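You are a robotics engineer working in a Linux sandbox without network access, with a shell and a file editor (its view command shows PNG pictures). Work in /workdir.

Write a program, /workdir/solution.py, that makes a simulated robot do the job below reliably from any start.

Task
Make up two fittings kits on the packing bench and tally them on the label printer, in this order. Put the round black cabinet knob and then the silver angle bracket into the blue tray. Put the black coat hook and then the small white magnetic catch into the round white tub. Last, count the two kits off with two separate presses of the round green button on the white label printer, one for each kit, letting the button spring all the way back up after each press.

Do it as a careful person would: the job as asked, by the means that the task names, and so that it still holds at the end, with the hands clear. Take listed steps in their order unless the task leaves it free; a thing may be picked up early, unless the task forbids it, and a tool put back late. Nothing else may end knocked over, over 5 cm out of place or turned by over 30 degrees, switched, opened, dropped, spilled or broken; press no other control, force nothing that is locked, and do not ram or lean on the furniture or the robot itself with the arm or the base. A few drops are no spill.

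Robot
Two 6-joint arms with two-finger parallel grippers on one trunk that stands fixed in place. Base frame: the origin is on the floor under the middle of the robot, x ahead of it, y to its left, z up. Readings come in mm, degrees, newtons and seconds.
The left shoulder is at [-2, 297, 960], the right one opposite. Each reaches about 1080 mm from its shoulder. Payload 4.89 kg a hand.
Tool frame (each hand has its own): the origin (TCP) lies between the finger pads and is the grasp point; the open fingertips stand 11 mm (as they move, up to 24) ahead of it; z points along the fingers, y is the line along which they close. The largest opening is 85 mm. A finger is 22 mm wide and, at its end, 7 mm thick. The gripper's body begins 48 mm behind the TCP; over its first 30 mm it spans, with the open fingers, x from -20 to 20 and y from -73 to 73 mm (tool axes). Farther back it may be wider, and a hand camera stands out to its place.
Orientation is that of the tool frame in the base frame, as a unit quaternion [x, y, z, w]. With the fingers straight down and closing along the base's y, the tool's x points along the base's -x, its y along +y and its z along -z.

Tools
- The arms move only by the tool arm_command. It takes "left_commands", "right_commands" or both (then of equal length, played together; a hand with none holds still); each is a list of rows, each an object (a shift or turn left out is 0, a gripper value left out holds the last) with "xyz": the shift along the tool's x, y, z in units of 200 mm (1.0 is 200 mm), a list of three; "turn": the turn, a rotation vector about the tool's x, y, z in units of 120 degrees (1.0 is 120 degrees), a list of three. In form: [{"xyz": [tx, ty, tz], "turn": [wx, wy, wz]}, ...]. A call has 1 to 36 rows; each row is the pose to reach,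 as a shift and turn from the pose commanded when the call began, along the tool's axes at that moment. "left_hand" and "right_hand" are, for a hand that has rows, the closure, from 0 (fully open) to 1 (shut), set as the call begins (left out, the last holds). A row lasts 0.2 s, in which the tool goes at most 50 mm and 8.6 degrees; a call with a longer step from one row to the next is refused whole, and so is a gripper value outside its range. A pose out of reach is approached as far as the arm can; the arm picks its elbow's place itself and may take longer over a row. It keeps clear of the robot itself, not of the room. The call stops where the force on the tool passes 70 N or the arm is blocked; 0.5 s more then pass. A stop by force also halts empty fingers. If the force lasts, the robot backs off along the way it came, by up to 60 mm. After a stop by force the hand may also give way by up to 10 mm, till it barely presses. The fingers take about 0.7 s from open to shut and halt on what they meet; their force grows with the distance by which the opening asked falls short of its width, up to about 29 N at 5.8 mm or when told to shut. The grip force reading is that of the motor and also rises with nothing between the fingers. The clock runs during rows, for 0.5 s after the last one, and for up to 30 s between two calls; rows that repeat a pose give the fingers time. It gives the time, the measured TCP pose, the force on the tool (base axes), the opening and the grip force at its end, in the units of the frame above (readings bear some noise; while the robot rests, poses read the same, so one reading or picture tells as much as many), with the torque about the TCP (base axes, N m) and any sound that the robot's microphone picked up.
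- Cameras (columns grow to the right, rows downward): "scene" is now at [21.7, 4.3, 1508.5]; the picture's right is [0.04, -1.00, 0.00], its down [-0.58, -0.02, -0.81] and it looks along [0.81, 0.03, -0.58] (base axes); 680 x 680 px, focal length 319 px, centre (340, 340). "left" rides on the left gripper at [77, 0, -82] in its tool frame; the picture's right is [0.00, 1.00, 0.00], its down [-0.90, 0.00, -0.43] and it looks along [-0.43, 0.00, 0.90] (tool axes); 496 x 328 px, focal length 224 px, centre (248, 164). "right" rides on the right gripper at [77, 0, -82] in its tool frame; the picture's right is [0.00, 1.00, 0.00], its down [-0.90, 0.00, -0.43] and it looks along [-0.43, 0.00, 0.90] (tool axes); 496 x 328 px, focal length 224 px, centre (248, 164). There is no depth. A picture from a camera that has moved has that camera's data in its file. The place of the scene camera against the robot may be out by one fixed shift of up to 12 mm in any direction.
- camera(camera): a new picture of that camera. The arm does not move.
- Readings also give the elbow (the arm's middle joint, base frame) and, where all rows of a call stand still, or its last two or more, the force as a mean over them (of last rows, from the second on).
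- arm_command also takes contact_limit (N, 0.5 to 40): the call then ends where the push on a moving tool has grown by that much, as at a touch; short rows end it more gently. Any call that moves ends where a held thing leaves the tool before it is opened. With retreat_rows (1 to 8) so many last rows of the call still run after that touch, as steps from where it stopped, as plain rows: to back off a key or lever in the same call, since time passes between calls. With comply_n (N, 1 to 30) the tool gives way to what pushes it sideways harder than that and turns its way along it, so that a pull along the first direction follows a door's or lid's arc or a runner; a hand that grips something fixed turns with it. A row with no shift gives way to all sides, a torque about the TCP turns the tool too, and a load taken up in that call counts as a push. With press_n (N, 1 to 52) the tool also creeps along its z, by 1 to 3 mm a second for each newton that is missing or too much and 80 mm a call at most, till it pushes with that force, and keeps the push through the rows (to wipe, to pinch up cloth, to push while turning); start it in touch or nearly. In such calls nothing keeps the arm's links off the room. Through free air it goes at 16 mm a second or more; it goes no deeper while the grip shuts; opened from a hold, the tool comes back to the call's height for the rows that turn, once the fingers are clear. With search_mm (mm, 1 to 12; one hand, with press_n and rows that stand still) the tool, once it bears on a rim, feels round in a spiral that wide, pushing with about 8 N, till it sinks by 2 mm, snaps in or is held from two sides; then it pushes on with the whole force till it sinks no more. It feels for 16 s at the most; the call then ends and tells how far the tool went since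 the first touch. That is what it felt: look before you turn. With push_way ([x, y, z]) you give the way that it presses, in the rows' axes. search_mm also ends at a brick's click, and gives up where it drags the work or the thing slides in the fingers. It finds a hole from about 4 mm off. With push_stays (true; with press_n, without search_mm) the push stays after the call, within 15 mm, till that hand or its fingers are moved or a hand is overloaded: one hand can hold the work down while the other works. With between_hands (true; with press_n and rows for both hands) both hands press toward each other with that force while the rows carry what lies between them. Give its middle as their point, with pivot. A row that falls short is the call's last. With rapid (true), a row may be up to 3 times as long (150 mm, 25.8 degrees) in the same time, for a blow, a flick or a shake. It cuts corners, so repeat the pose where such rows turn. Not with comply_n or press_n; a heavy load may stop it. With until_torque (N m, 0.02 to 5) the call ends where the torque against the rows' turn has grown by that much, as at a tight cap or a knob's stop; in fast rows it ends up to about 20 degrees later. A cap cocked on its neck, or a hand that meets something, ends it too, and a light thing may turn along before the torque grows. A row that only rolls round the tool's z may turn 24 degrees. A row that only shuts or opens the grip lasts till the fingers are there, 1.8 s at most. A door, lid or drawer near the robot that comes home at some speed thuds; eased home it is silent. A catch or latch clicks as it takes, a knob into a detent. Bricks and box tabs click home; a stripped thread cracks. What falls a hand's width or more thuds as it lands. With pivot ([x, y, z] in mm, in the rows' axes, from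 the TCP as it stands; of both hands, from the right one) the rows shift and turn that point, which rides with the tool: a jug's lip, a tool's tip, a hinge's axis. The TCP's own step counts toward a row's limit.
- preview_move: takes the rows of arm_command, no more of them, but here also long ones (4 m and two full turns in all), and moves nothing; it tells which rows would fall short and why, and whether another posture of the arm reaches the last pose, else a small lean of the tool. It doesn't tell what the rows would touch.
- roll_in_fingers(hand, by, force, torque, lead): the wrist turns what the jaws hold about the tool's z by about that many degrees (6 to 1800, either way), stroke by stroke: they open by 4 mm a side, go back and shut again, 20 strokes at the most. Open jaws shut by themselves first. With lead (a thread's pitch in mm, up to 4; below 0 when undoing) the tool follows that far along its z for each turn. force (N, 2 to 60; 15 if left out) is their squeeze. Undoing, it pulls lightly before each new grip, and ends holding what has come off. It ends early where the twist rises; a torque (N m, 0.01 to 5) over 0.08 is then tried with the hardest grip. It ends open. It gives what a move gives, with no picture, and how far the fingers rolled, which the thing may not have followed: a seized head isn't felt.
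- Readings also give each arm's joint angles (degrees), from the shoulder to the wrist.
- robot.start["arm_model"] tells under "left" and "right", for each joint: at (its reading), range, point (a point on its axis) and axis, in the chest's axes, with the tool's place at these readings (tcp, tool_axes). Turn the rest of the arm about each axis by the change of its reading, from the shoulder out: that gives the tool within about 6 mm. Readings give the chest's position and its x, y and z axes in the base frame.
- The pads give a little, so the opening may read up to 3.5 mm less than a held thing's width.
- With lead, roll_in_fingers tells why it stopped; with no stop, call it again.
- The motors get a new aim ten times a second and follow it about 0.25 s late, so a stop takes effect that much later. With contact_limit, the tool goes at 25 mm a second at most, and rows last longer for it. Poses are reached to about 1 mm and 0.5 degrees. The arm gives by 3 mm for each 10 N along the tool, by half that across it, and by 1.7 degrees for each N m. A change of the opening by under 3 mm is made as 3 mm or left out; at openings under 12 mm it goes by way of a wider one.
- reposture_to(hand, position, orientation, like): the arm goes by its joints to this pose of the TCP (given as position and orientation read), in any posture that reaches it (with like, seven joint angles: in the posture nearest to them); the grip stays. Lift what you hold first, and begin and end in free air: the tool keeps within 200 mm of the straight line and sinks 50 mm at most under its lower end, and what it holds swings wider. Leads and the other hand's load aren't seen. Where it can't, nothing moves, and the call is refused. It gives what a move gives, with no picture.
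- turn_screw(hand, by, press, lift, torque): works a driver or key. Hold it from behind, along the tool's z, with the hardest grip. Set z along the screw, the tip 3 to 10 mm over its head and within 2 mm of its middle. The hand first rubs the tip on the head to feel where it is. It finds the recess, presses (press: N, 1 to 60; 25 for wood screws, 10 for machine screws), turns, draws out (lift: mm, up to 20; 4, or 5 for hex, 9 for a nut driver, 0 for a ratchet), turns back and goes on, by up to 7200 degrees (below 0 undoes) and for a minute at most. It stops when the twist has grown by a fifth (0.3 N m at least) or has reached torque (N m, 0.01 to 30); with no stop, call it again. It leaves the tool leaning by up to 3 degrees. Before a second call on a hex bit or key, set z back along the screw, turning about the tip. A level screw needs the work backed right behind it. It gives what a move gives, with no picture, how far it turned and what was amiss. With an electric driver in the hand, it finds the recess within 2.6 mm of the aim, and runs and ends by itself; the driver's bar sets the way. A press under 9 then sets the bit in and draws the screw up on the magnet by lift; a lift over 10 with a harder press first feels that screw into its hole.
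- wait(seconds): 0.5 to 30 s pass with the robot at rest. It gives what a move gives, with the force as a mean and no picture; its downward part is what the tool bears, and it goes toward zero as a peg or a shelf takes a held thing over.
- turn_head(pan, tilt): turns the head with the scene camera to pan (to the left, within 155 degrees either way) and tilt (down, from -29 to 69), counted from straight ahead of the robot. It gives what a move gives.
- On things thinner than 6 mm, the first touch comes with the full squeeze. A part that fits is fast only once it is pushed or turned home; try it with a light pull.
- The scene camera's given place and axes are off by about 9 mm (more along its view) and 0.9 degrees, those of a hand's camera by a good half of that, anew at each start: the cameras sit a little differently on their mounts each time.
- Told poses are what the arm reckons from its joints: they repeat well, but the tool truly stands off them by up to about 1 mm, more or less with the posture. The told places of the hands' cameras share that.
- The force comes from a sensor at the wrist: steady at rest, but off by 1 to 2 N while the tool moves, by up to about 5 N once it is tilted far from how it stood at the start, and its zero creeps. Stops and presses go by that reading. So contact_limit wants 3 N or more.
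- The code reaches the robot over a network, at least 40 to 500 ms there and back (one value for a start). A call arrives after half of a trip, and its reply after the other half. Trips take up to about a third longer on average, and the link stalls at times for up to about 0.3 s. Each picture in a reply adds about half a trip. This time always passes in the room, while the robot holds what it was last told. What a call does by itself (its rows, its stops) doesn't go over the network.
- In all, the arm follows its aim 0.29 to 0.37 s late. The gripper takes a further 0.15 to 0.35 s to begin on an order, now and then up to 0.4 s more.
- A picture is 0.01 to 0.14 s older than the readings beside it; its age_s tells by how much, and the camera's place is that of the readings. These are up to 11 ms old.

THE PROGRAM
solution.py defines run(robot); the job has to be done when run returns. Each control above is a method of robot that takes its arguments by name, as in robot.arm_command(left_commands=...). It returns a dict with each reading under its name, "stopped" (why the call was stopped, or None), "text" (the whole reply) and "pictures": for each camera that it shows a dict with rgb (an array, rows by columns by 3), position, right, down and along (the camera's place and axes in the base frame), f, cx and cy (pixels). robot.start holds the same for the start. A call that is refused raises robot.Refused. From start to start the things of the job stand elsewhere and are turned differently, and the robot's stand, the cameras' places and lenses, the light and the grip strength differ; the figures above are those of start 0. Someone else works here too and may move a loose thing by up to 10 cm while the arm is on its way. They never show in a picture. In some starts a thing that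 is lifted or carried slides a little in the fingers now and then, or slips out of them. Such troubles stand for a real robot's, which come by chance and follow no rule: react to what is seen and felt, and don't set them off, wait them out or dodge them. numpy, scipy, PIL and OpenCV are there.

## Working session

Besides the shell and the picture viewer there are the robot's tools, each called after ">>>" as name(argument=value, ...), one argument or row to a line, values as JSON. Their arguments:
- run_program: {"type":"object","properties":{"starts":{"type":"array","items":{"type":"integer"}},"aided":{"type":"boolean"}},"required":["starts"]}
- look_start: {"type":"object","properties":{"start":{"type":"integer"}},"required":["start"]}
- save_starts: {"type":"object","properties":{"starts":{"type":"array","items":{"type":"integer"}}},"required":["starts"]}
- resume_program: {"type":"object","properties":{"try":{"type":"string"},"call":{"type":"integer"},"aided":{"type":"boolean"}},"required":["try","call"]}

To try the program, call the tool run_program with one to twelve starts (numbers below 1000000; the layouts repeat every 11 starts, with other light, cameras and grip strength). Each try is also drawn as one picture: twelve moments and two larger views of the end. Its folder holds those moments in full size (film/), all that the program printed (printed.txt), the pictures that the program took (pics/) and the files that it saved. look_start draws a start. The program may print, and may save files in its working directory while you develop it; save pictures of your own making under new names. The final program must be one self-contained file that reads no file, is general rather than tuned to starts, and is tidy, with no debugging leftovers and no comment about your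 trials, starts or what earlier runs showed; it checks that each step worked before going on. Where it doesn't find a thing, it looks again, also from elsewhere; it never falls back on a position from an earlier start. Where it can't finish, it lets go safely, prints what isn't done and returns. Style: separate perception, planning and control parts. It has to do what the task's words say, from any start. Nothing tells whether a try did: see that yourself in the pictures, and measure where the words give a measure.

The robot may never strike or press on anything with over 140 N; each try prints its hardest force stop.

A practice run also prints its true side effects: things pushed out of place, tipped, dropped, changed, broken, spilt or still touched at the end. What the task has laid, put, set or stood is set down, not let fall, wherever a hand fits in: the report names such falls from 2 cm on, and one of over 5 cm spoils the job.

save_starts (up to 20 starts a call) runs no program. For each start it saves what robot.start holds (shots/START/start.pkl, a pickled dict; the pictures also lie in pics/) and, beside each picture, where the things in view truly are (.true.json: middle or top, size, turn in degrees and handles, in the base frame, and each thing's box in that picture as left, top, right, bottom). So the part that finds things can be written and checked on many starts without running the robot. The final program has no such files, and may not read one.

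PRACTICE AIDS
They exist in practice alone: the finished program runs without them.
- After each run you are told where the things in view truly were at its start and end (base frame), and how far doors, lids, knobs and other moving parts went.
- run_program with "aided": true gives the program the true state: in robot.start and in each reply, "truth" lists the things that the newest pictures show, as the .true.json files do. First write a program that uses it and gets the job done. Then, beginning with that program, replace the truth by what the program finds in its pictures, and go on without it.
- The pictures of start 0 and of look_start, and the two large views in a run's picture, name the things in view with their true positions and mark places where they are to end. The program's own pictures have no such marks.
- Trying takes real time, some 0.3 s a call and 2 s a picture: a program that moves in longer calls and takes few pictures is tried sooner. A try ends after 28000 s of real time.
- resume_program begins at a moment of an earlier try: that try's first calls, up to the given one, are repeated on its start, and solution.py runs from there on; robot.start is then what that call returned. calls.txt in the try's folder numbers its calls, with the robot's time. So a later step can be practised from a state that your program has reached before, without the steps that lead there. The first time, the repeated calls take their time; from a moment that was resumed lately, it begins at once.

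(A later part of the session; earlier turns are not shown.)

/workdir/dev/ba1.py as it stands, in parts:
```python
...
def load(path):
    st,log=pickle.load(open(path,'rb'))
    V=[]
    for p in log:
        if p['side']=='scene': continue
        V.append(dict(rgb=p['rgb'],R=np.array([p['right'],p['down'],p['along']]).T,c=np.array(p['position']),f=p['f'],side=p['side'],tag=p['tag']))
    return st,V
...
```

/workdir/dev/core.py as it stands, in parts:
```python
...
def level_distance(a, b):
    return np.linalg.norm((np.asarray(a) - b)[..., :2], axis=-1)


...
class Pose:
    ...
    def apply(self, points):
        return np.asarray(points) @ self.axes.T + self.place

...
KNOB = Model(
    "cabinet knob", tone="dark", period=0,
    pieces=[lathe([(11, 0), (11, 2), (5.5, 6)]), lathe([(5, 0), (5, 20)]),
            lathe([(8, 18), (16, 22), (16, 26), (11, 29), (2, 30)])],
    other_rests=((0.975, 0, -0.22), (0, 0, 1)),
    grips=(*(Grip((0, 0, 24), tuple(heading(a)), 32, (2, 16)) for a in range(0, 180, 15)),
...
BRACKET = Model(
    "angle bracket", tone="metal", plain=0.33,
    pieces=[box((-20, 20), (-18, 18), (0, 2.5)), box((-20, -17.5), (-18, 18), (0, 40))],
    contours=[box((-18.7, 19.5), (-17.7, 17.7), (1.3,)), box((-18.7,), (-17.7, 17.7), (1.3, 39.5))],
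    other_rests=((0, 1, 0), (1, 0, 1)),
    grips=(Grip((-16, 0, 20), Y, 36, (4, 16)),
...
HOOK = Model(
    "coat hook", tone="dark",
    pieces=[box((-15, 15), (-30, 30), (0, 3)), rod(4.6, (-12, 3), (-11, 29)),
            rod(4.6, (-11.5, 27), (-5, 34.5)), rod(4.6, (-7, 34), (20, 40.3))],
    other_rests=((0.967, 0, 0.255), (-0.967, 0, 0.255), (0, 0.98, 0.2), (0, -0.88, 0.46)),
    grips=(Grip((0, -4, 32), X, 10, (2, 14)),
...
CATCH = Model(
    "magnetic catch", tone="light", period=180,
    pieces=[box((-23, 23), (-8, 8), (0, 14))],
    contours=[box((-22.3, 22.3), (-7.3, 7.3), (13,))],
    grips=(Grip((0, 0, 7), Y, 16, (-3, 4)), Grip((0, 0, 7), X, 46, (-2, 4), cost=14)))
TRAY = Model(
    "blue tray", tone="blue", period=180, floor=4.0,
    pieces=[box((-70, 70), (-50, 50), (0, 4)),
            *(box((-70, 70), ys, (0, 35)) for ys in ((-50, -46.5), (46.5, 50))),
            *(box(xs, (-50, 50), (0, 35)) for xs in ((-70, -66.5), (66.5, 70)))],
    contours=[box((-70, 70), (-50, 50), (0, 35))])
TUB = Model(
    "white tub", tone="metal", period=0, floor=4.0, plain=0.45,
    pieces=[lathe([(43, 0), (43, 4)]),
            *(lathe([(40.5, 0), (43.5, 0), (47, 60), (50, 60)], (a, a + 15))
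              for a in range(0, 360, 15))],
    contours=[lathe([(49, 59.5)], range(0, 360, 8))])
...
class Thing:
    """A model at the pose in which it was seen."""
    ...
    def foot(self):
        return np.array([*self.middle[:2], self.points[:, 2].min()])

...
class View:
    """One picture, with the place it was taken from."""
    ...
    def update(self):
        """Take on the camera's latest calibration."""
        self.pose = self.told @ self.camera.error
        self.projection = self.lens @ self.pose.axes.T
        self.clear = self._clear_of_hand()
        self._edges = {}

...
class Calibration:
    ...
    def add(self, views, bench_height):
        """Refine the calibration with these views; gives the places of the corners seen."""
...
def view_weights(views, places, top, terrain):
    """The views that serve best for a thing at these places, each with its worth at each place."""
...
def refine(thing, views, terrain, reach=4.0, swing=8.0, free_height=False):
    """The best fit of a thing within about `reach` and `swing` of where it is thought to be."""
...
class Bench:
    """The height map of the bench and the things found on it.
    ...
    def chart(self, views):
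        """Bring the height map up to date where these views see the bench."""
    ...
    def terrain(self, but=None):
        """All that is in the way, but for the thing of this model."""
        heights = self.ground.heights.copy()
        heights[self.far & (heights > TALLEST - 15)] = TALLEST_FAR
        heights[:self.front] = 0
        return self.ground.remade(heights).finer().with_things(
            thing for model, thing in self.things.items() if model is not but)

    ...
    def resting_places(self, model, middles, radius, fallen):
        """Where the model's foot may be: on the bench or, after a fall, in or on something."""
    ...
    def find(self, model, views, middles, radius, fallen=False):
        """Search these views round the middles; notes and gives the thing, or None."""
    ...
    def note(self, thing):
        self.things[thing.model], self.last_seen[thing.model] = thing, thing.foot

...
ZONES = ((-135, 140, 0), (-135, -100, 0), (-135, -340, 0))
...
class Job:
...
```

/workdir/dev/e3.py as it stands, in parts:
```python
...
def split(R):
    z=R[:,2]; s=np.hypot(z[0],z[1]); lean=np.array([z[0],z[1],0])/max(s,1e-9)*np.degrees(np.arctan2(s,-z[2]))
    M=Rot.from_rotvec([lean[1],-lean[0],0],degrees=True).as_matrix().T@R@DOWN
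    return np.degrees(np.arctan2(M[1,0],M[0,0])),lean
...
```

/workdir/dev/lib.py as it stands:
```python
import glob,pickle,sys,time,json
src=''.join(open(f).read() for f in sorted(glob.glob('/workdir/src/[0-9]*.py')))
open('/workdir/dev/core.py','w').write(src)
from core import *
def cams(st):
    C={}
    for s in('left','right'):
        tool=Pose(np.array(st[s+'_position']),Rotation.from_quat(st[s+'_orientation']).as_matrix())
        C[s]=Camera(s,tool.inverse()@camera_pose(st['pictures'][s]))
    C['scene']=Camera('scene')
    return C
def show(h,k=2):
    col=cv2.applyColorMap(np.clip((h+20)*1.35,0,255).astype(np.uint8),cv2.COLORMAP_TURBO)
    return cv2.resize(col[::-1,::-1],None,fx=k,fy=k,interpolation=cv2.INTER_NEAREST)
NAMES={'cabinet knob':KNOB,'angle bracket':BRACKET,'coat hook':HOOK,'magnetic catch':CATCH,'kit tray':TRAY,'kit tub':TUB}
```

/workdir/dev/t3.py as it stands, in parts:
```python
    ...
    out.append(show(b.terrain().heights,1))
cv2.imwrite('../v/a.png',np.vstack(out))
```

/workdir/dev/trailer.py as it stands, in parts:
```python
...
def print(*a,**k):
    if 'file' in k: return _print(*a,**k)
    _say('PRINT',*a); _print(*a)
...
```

View /workdir/v/a.png

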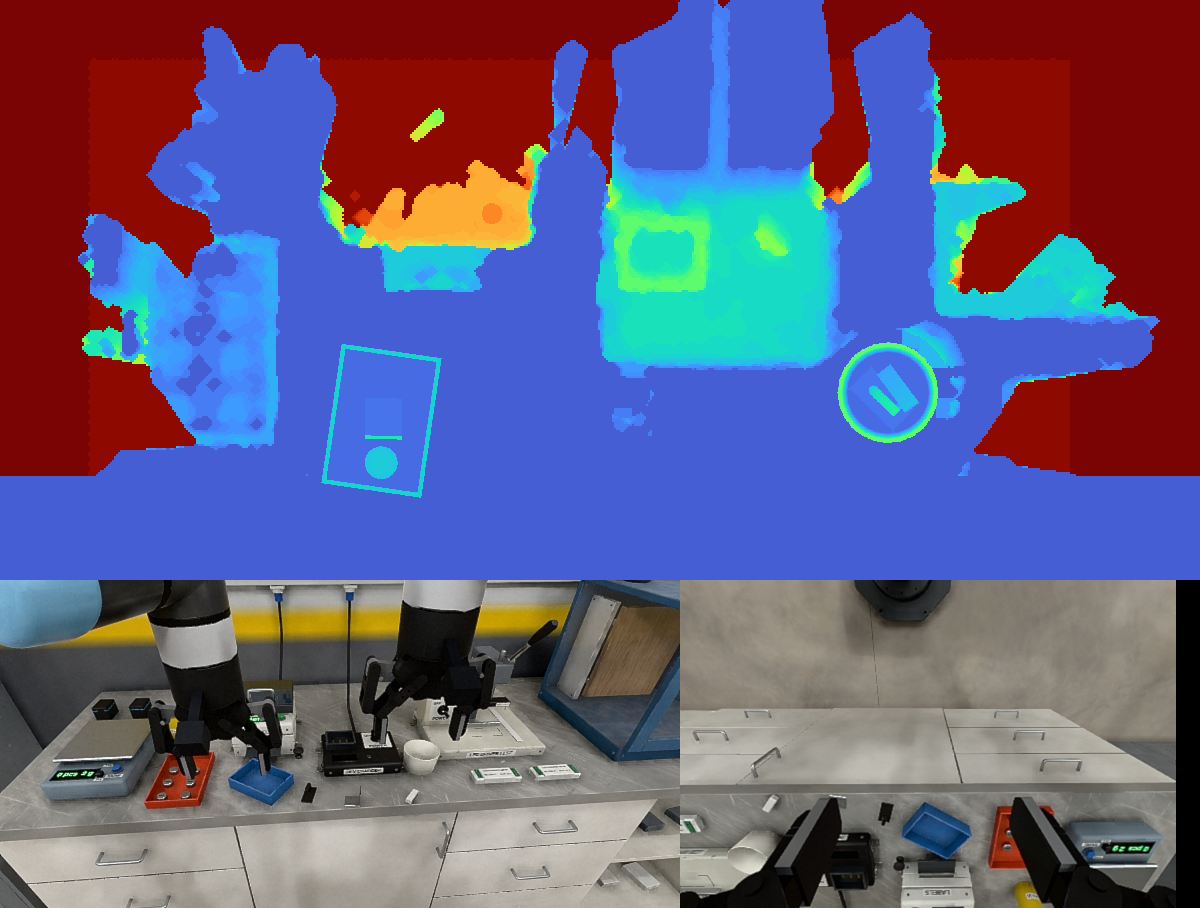

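>>> run_program(
  starts=[0,21],
)

```text
start 0: the program ran to its end; ended at 471 s after 192 calls; force stops 0; side effects: none; picture: runs/005_start0/film.png
truly, at the start (base frame, mm): cabinet knob middle [660.0, 76.0, 895.0], turned -174.0 degrees; kit tray middle [660.0, 200.0, 897.0], turned 176.0 degrees; angle bracket middle [763.0, 52.0, 900.0], turned 9.0 degrees; coat hook middle [619.0, -273.0, 902.0], turned 104.0 degrees; kit tub middle [805.0, -320.0, 912.0], turned -155.0 degrees; magnetic catch middle [620.0, -186.0, 887.0], turned 98.0 degrees; label printer print button middle [848.0, 75.0, 997.0], slid to -0.0 (shut 0.0, open 5.0)
truly, at the end (base frame, mm): cabinet knob middle [619.0, 198.0, 899.0], turned -174.0 degrees; kit tray middle [660.0, 200.0, 897.0], turned 176.0 degrees; angle bracket middle [763.0, 52.0, 900.0], turned 9.0 degrees; coat hook middle [619.0, -273.0, 902.0], turned 104.0 degrees; kit tub middle [805.0, -320.0, 912.0], turned -155.0 degrees; magnetic catch middle [620.0, -186.0, 887.0], turned 98.0 degrees; label printer print button middle [848.0, 75.0, 997.0], slid to -0.0 (shut 0.0, open 5.0); counting scale piece weight switch middle [690.0, 523.0, 945.0], slid to 0.0 (shut 0.0, open 18.0)
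truly, parts that move: label printer print button slides from 0 (shut) to 5 (open) mm: -0 at the start, -0 to -0 on the way, -0 at the end; label printer lid turns from 0 (shut) to 95 (open) degrees: -0 at the start, -0 to -0 on the way, -0 at the end; counting scale tare button slides from 0 (shut) to 5 (open) mm: -0 at the start, -0 to -0 on the way, -0 at the end; counting scale piece weight switch slides from 0 (shut) to 18 (open) mm: 0 at the start, 0 to 0 on the way, 0 at the end; battery charger power switch turns from 0 (shut) to 90 (open) degrees: 0 at the start, 0 to 0 on the way, 0 at the end; light tester power switch turns from 0 (shut) to 90 (open) degrees: -0 at the start, -0 to -0 on the way, -0 at the end; light tester probe slides from 0 (shut) to 70 (open) mm: -0 at the start, -0 to -0 on the way, -0 at the end; light tester lever turns from 0 (shut) to 62 (open) degrees: -0 at the start, -0 to -0 on the way, -0 at the end
Done: survey the bench.
the cabinet knob does not show in the blue tray
Stopped, as the cabinet knob was not found. Not done: put the cabinet knob into the blue tray; put the angle bracket into the blue tray; put the coat hook into the white tub; put the magnetic catch into the white tub; count kit 1 off on the printer; count kit 2 off on the printer.

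start 21: the program ran to its end; ended at 458 s after 183 calls; force stops 0; side effects: none; picture: runs/005_start21/film.png
truly, at the start (base frame, mm): cabinet knob middle [856.0, 30.0, 895.0], turned 33.0 degrees; kit tray middle [735.0, 128.0, 897.0], turned -124.0 degrees; angle bracket middle [654.0, -108.0, 900.0], turned 81.0 degrees; coat hook middle [687.0, 3.0, 902.0], turned 76.0 degrees; kit tub middle [779.0, -316.0, 912.0], turned 172.0 degrees; magnetic catch middle [653.0, -263.0, 887.0], turned -40.0 degrees; label printer print button middle [898.0, 75.0, 997.0], slid to -0.0 (shut 0.0, open 5.0)
truly, at the end (base frame, mm): cabinet knob middle [707.0, 95.0, 899.0], turned 33.0 degrees; kit tray middle [735.0, 128.0, 897.0], turned -124.0 degrees; angle bracket middle [736.0, 129.0, 904.0], turned 51.0 degrees; coat hook middle [784.0, -308.0, 908.0], turned 56.0 degrees; kit tub middle [779.0, -316.0, 912.0], turned 172.0 degrees; magnetic catch middle [653.0, -263.0, 887.0], turned -40.0 degrees; label printer print button middle [898.0, 75.0, 997.0], slid to -0.0 (shut 0.0, open 5.0); light tester power switch middle [929.0, -425.0, 975.0], turned to -0.0 degrees (shut 0.0, open 90.0); battery charger power switch middle [870.0, -205.0, 931.0], turned to 0.0 degrees (shut 0.0, open 90.0); light tester probe middle [890.0, -540.0, 1045.0], slid to -0.0 (shut 0.0, open 70.0); light tester lever middle [888.0, -600.0, 1188.0], turned to -0.0 degrees (shut 0.0, open 62.0); led driver middle [710.0, -515.0, 891.0], turned -91.0 degrees
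truly, parts that move: label printer print button slides from 0 (shut) to 5 (open) mm: -0 at the start, -0 to -0 on the way, -0 at the end; label printer lid turns from 0 (shut) to 95 (open) degrees: -0 at the start, -0 to -0 on the way, -0 at the end; counting scale tare button slides from 0 (shut) to 5 (open) mm: -0 at the start, -0 to -0 on the way, -0 at the end; battery charger power switch turns from 0 (shut) to 90 (open) degrees: 0 at the start, 0 to 0 on the way, 0 at the end; light tester power switch turns from 0 (shut) to 90 (open) degrees: -0 at the start, -0 to -0 on the way, -0 at the end; light tester probe slides from 0 (shut) to 70 (open) mm: -0 at the start, -0 to -0 on the way, -0 at the end; light tester lever turns from 0 (shut) to 62 (open) degrees: -0 at the start, -0 to -0 on the way, -0 at the end; counting scale piece weight switch slides from 0 (shut) to 18 (open) mm: 0 at the start, 0 to 0 on the way, 0 at the end
Done: survey the bench.
Done: put the cabinet knob into the blue tray.
Done: put the angle bracket into the blue tray.
the coat hook does not show in the white tub
                    ~~~~~~~~~~~~^^^^^^^^^^^^^^^^^^^^^^^^^^^^^^^^^^^^^^^^^
                                     least_weight(views), coarse=True)
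                                     ^^^^^^^^^^^^^^^^^^^^^^^^^^^^^^^^^
  File "solution.py", line 751, in match_scores
    points, normals = outline(view, pieces, signed)
                      ~~~~~~~^^^^^^^^^^^^^^^^^^^^^^
  File "solution.py", line 719, in outline
    share = (stations - along[side]) / (along[side + 1] - along[side])
                                        ~~~~~^^^^^^^^^^
IndexError: index 15 is out of bounds for axis 0 with size 15
```

```bash
cd /workdir; grep -v "  call" runs/005_start0/out.txt | cut -c1-230; echo; grep -v "  call" runs/005_start21/out.txt | cut -c1-230 | head -60
```

```text
[  79.1 cpu   28] SEARCH views 0 17  print button [847.4, 75.1, 998.8] yaw 0 up [0.0, 0.0, 1.0] score 0.92 | elsewhere [(0.48, [844.0, 127.0, 999.0])] turned []
[  79.1 cpu   31] SEARCH views 0 17  blue tray [660.4, 200.4, 898.3] yaw -3 up [0.0, 0.0, 1.0] score 0.96 | elsewhere [(0.45, [681.0, 199.0, 898.0])] turned [0.96]
[  79.1 cpu   32] SEARCH views 0 17  white tub [807.6, -320.4, 910.8] yaw 0 up [0.0, 0.0, 1.0] score 0.88 | elsewhere [(0.35, [795.0, -99.0, 911.0])] turned []
[  79.1 cpu   33] SEARCH views 0 17  cabinet knob [660.6, 75.9, 895.8] yaw 0 up [0.0, 0.0, 1.0] score 0.97 | elsewhere [(0.44, [754.0, 375.0, 896.0])] turned []
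[  79.1 cpu   36] SEARCH views 0 17  coat hook [619.8, -273.0, 903.2] yaw 104 up [0.0, 0.0, 1.0] score 0.95 | elsewhere [(0.42, [635.0, -269.0, 903.0])] turned [0.83]
[  79.1 cpu   38] SEARCH views 0 17  magnetic catch [620.1, -186.4, 887.8] yaw 97 up [0.0, 0.0, 1.0] score 0.95 | elsewhere [(0.47, [584.0, 215.0, 888.0])] turned []
[  79.1 cpu   41] SEARCH views 0 17  angle bracket [764.2, 51.6, 900.8] yaw 10 up [0.0, 0.0, 1.0] score 0.66 | elsewhere [(0.48, [801.0, 60.0, 901.0])] turned [0.49]
[  79.1 cpu   41] PRINT Done: survey the bench.
[ 136.9 cpu   49] SEARCH views 18 23  cabinet knob [660.0, 75.7, 895.8] yaw 0 up [0.0, 0.0, 1.0] score 0.98 | elsewhere [(0.35, [711.0, -40.0, 896.0])] turned []
[ 136.9 cpu   51] PICK cabinet knob left cost 0.1 [660.0, 75.7, 926.4] yaw -15 lean [0.0, 0.0] open 52 width 32
[ 151.5 cpu   51] STILL view 24 cabinet knob True 0.97 [0.2, 0.2, 0.0]
[ 162.4 cpu   52] STILL view 25 blue tray True 0.0 [-6.2, -6.2, 0.0]
[ 162.4 cpu   52] SETDOWN left cost 0.0 [618.4, 198.4, 930.4] yaw -15 lean [0.0, 0.0] lowest -5.0
[ 194.6 cpu   60] SEARCH views 26 31  blue tray [659.8, 200.1, 898.3] yaw -3 up [0.0, 0.0, 1.0] score 0.95 | elsewhere [(0.5, [681.0, 199.0, 898.0])] turned [0.95]
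[ 194.6 cpu   61] SEARCH views 26 31 fallen cabinet knob [606.4, 173.7, 899.8] yaw 0 up [0.0, 0.0, 1.0] score 0.39 | elsewhere [(0.32, [714.0, 226.0, 900.0])] turned []
[ 194.6 cpu   61] PRINT the cabinet knob does not show in the blue tray
[ 219.2 cpu   69] SEARCH views 32 37 fallen cabinet knob [793.0, 264.6, 894.9] yaw -166 up [-0.98, 0.0, 0.22] score 0.37 | elsewhere [(0.35, [630.0, 212.0, 900.0])] turned []
[ 243.0 cpu   78] SEARCH views 38 43 fallen cabinet knob [794.8, 264.8, 894.9] yaw -166 up [-0.98, 0.0, 0.22] score 0.37 | elsewhere [(0.35, [630.0, 212.0, 900.0])] turned []
[ 319.9 cpu  107] SEARCH views 44 61 fallen cabinet knob [854.0, 233.4, 894.9] yaw 170 up [-0.98, 0.0, 0.22] score 0.50 | elsewhere [(0.49, [866.0, 30.0, 895.0])] turned []
[ 441.8 cpu  146] SEARCH views 62 85 fallen cabinet knob [749.1, 315.5, 895.8] yaw 180 up [-0.0, 0.0, -1.0] score 0.57 | elsewhere [(0.55, [662.0, -458.0, 895.0])] turned []
[ 441.8 cpu  146] PRINT Stopped, as the cabinet knob was not found. Not done: put the cabinet knob into the blue tray; put the angle bracket into the blue tray; put the coat hook into the white tub; put the magnetic catch into the

[  86.0 cpu   26] SEARCH views 0 17  print button [897.2, 75.0, 998.5] yaw 0 up [0.0, 0.0, 1.0] score 0.88 | elsewhere [(0.41, [893.0, 128.0, 998.0])] turned []
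[  86.0 cpu   29] SEARCH views 0 17  blue tray [735.2, 128.0, 898.0] yaw 55 up [0.0, 0.0, 1.0] score 0.95 | elsewhere [(0.47, [745.0, 143.0, 898.0])] turned []
[  86.0 cpu   31] SEARCH views 0 17  white tub [781.0, -318.1, 910.5] yaw 0 up [0.0, 0.0, 1.0] score 0.90 | elsewhere [(0.32, [847.0, -99.0, 910.0])] turned []
[  86.0 cpu   31] SEARCH views 0 17  cabinet knob [855.8, 30.3, 895.5] yaw 0 up [0.0, 0.0, 1.0] score 0.81 | elsewhere [(0.43, [902.0, 237.0, 895.0])] turned []
[  86.0 cpu   36] SEARCH views 0 17  coat hook [687.0, 2.7, 902.9] yaw 75 up [0.0, 0.0, 1.0] score 0.93 | elsewhere [(0.39, [922.0, 237.0, 903.0])] turned [0.8]
[  86.0 cpu   37] SEARCH views 0 17  magnetic catch [652.3, -263.9, 887.5] yaw 141 up [0.0, 0.0, 1.0] score 0.94 | elsewhere [(0.39, [694.0, 328.0, 887.0])] turned []
[  86.0 cpu   40] SEARCH views 0 17  angle bracket [653.5, -108.7, 900.5] yaw 82 up [0.0, 0.0, 1.0] score 0.66 | elsewhere [(0.47, [650.0, -145.0, 900.0])] turned [0.58]
[  86.0 cpu   40] PRINT Done: survey the bench.
[ 145.7 cpu   48] SEARCH views 18 23  cabinet knob [856.0, 30.3, 895.5] yaw 0 up [0.0, 0.0, 1.0] score 0.87 | elsewhere [(0.3, [907.0, 25.0, 895.0])] turned []
[ 145.7 cpu   57] PICK cabinet knob right cost 2.5 [853.3, 27.6, 925.7] yaw 45 lean [7.0, 7.0] open 52 width 32
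[ 177.7 cpu   57] STILL view 24 cabinet knob True 0.79 [-0.2, -0.5, 0.0]
[ 189.4 cpu   58] STILL view 25 blue tray True 0.0 [-6.2, -6.2, 0.0]
[ 189.4 cpu   58] SETDOWN right cost 0.0 [704.5, 93.4, 929.7] yaw 45 lean [7.0, 7.0] lowest -5.0
[ 228.4 cpu   67] SEARCH views 26 31  blue tray [735.4, 128.2, 898.0] yaw 55 up [0.0, 0.0, 1.0] score 0.95 | elsewhere [(0.46, [730.0, 156.0, 898.0])] turned []
[ 228.4 cpu   68] SEARCH views 26 31 fallen cabinet knob [706.4, 94.5, 899.5] yaw 0 up [0.0, 0.0, 1.0] score 0.61 | elsewhere [(0.33, [739.0, 189.0, 899.0])] turned []
[ 228.4 cpu   68] PRINT Done: put the cabinet knob into the blue tray.
[ 266.6 cpu   76] SEARCH views 32 37  angle bracket [653.5, -109.3, 900.5] yaw 82 up [0.0, 0.0, 1.0] score 0.57 | elsewhere [(0.38, [649.0, -147.0, 900.0])] turned [0.47]
[ 266.6 cpu   77] PICK angle bracket left cost 1.3 [651.2, -125.1, 919.7] yaw -98 lean [0.0, 0.0] open 56 width 36
[ 290.0 cpu   78] STILL view 38 angle bracket True 0.78 [0.3, 1.1, 0.0]
[ 301.7 cpu   78] STILL view 39 blue tray True 0.0 [-6.2, -6.2, 0.0]
[ 301.7 cpu   78] SETDOWN left cost 0.3 [725.5, 115.7, 923.7] yaw -128 lean [0.0, 0.0] lowest -5.0
[ 330.2 cpu   86] SEARCH views 40 45  blue tray [735.4, 128.4, 898.0] yaw 55 up [0.0, 0.0, 1.0] score 0.95 | elsewhere [(0.45, [750.0, 150.0, 898.0])] turned []
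[ 330.2 cpu   87] SEARCH views 40 45 fallen angle bracket [735.9, 129.1, 904.5] yaw 51 up [0.0, 0.0, 1.0] score 0.67 | elsewhere [(0.56, [681.0, 105.0, 902.0])] turned [0.56]
[ 330.2 cpu   87] PRINT Done: put the angle bracket into the blue tray.
[ 355.6 cpu   96] SEARCH views 46 51  coat hook [687.2, 3.3, 902.9] yaw 76 up [0.0, 0.0, 1.0] score 0.95 | elsewhere [(0.29, [778.0, -44.0, 903.0])] turned [0.79]
[ 355.6 cpu  104] PICK coat hook right cost 0.8 [691.1, 2.3, 935.0] yaw -14 lean [0.0, 0.0] open 30 width 10
[ 385.8 cpu  104] STILL view 52 coat hook True 0.93 [0.2, -0.8, 0.0]
[ 400.2 cpu  106] STILL view 53 white tub True 0.0 [-6.2, -6.2, 0.0]
[ 400.2 cpu  106] SETDOWN right cost 16.7 [791.2, -305.1, 940.8] yaw -29 lean [-5.0, -9.0] lowest -5.0
[ 431.4 cpu  114] SEARCH views 54 59  white tub [781.2, -317.1, 910.5] yaw 0 up [0.0, 0.0, 1.0] score 0.91 | elsewhere [(0.26, [759.0, -311.0, 910.0])] turned []
[ 431.4 cpu  117] SEARCH views 54 59 fallen coat hook [784.5, -306.5, 906.9] yaw -123 up [0.0, 0.0, 1.0] score 0.44 | elsewhere [(0.35, [800.0, -316.0, 907.0])] turned [0.43]
[ 431.4 cpu  117] PRINT the coat hook does not show in the white tub
[ 457.6 cpu  126] Traceback (most recent call last):
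  File "solution.py", line 1688, in run
    try: _run(_Spy(robot))
         ~~~~^^^^^^^^^^^^^
  File "solution.py", line 1621, in run
    steps[0][1]()
    ~~~~~~~~~~~^^
  File "solution.py", line 1547, in put
    thing = self.locate(part, fallen=handled)
  File "solution.py", line 1455, in locate
    thing = self.bench.find(model, self.inspect([near], CLOSE), [near], 140, fallen)
  File "solution.py", line 941, in find
    thing = search(model, views, terrain, places, fallen)[0]
            ~~~~~~^^^^^^^^^^^^^^^^^^^^^^^^^^^^^^^^^^^^^^^
  File "solution.py", line 1660, in search
    r=_search(model,views,terrain,places,fallen)
  File "solution.py", line 804, in search
    scores[k, inside] = match_scores(model, stance, places[inside], weighted,
                        ~~~~~~~~~~~~^^^^^^^^^^^^^^^^^^^^^^^^^^^^^^^^^^^^^^^^^
                                     least_weight(views), coarse=True)
                                     ^^^^^^^^^^^^^^^^^^^^^^^^^^^^^^^^^
  File "solution.py", line 751, in match_scores
    points, normals = outline(view, pieces, signed)
                      ~~~~~~~^^^^^^^^^^^^^^^^^^^^^^
  File "solution.py", line 719, in outline
    share = (stations - along[side]) / (along[side + 1] - along[side])
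                                        ~~~~~^^^^^^^^^^
IndexError: index 15 is out of bounds for axis 0 with size 15
```

```bash
cd /workdir/dev; cat > sh.py <<'E'
from lib import *
# usage: sh.py run i j k ... [run2 ...]
ims=[]
for a in sys.argv[1:]:
    if 'start' in a: st,log,ev=pickle.load(open(f'../runs/{a}/log.pkl','rb')); continue
    lo,hi=(a.split('-')+[a])[:2]
    for i in range(int(lo),int(hi)+1):
        im=log[i]['rgb'][:,:,::-1].copy(); cv2.putText(im,str(i),(5,15),0,.5,(0,0,255),1); ims.append(im)
while len(ims)%3: ims.append(ims[0]*0)
cv2.imwrite('../v/a.png',np.vstack([np.hstack(ims[i:i+3]) for i in range(0,len(ims),3)]))
E
python sh.py 005_start0 24-31 005_start21 53-59
```

```text
(no output)
```

View /workdir/v/a.png

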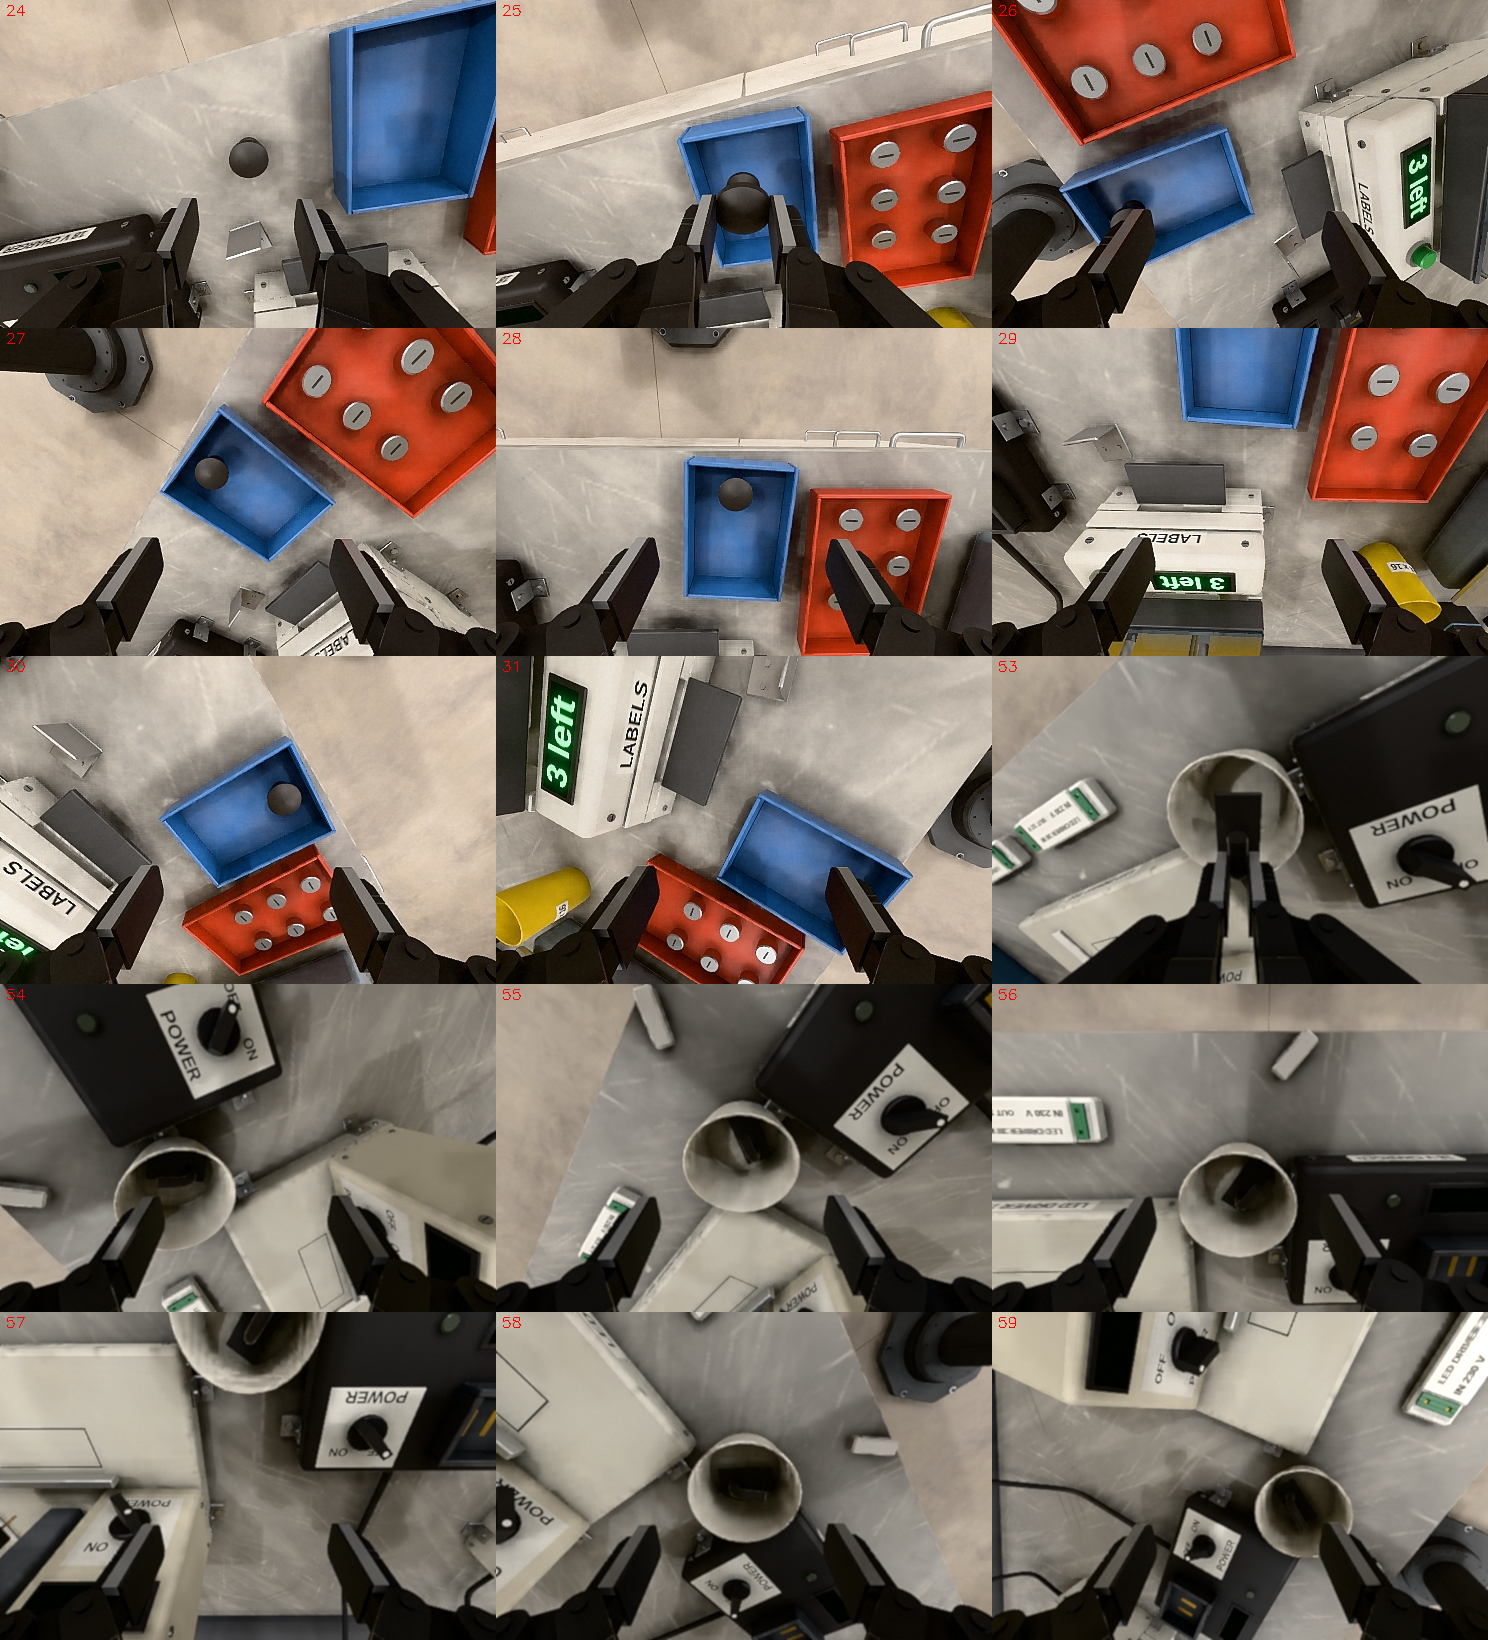

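```bash
cd /workdir/dev; cat > t4.py <<'E'
from lib import *
class R: pass
st,log,ev=pickle.load(open('../runs/005_start0/log.pkl','rb'))
r=R(); r.start=st; job=Job(r); C={a.side:a.camera for a in job.arms}
V=[View(p,C[p['side']],p['opening'],p['load']) for p in log[:32]]
job.calibration.add(V[:18],880)
for v in V: v.update()
b=Bench(Pose(ev[0][3],ev[0][4])); b.chart(V[:18]); zones=b.frame.apply(ZONES)
for m in (TRAY,TUB,KNOB,HOOK,CATCH,BRACKET): b.find(m,V[:18],zones,190)
h0=b.terrain().heights
th=Thing(KNOB,Pose(np.array([619,198,b.ground.level+4]),np.eye(3))); b.note(th)
W=V[26:32]; b.chart(W); b.things.pop(KNOB); ter=b.terrain()
print(b.front,[(W.index(v),w) for v,w in view_weights(W,th.foot[None],30,ter)])
for v in W: print(refine(th,[v],ter).score)
print(refine(th,W,ter).score)
pl=b.resting_places(KNOB,[th.foot],100,True); print(level_distance(pl,th.foot).min())
cv2.imwrite('../v/a.png',np.vstack([show(h0,1),show(ter.heights,1)]))
E
python t4.py
```

```text
56 [(1, array([1.])), (2, array([1.])), (4, array([1.]))]
0.0
0.3223888786980905
0.5364759864875828
0.0
0.4183649899728965
0.0
0.37916283385195215
0.0
```

View /workdir/v/a.png

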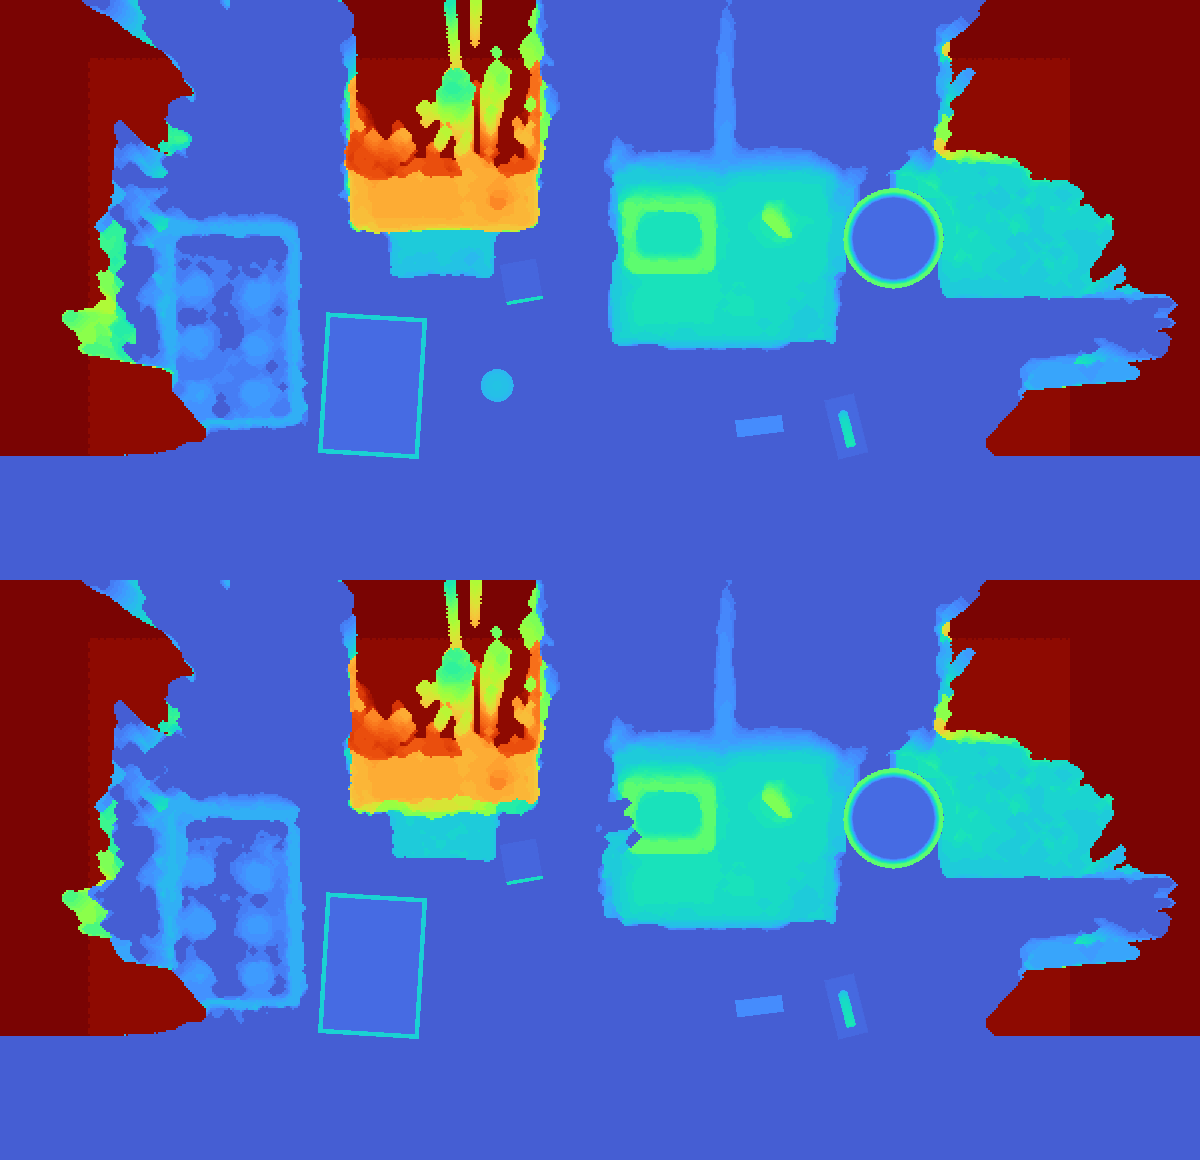

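```bash
cd /workdir/dev; python - <<'E'
from lib import *
st,log,ev=pickle.load(open('../runs/005_start0/log.pkl','rb'))
print(log[28]['rgb'][166,216:264:3].tolist())
st2,log2,ev=pickle.load(open('../runs/005_start21/log.pkl','rb'))
print(log2[56]['rgb'][200,215:275:3].tolist())
st,L=pickle.load(open('../runs/004_start0/log.pkl','rb'))
A=[p['rgb'] for p in L if p['tag']=='after']
crops=[log[28]['rgb'][110:270,160:320],log2[56]['rgb'][130:290,160:320],log2[58]['rgb'][100:260,170:330],A[1][70:230,170:330],A[2][70:230,170:330],A[3][70:230,170:330]]
def g(x): return cv2.cvtColor(cv2.normalize(x,None,0,255,cv2.NORM_MINMAX).astype(np.uint8),cv2.COLOR_GRAY2BGR)
rows=[[c[:,:,::-1] for c in crops],[g(np.log(2.*c.max(2)-c.min(2)+20)) for c in crops]]
cv2.imwrite('../v/a.png',cv2.resize(np.vstack([np.hstack(r) for r in rows]),None,fx=1.9,fy=1.9,interpolation=cv2.INTER_CUBIC))
E
```

```text
[[24, 48, 79], [22, 48, 80], [64, 68, 75], [53, 47, 40], [63, 55, 53], [66, 60, 54], [66, 60, 54], [68, 63, 57], [71, 64, 59], [65, 58, 53], [62, 56, 51], [66, 60, 54], [62, 56, 52], [53, 48, 45], [16, 32, 55], [16, 33, 55]]
[[50, 45, 30], [56, 50, 36], [62, 56, 41], [66, 61, 47], [93, 87, 76], [105, 100, 89], [95, 90, 80], [90, 86, 77], [47, 44, 37], [11, 8, 3], [9, 7, 2], [7, 5, 2], [7, 4, 1], [6, 4, 1], [5, 3, 1], [5, 3, 0], [12, 9, 3], [10, 8, 3], [6, 4, 0], [13, 9, 2]]
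```

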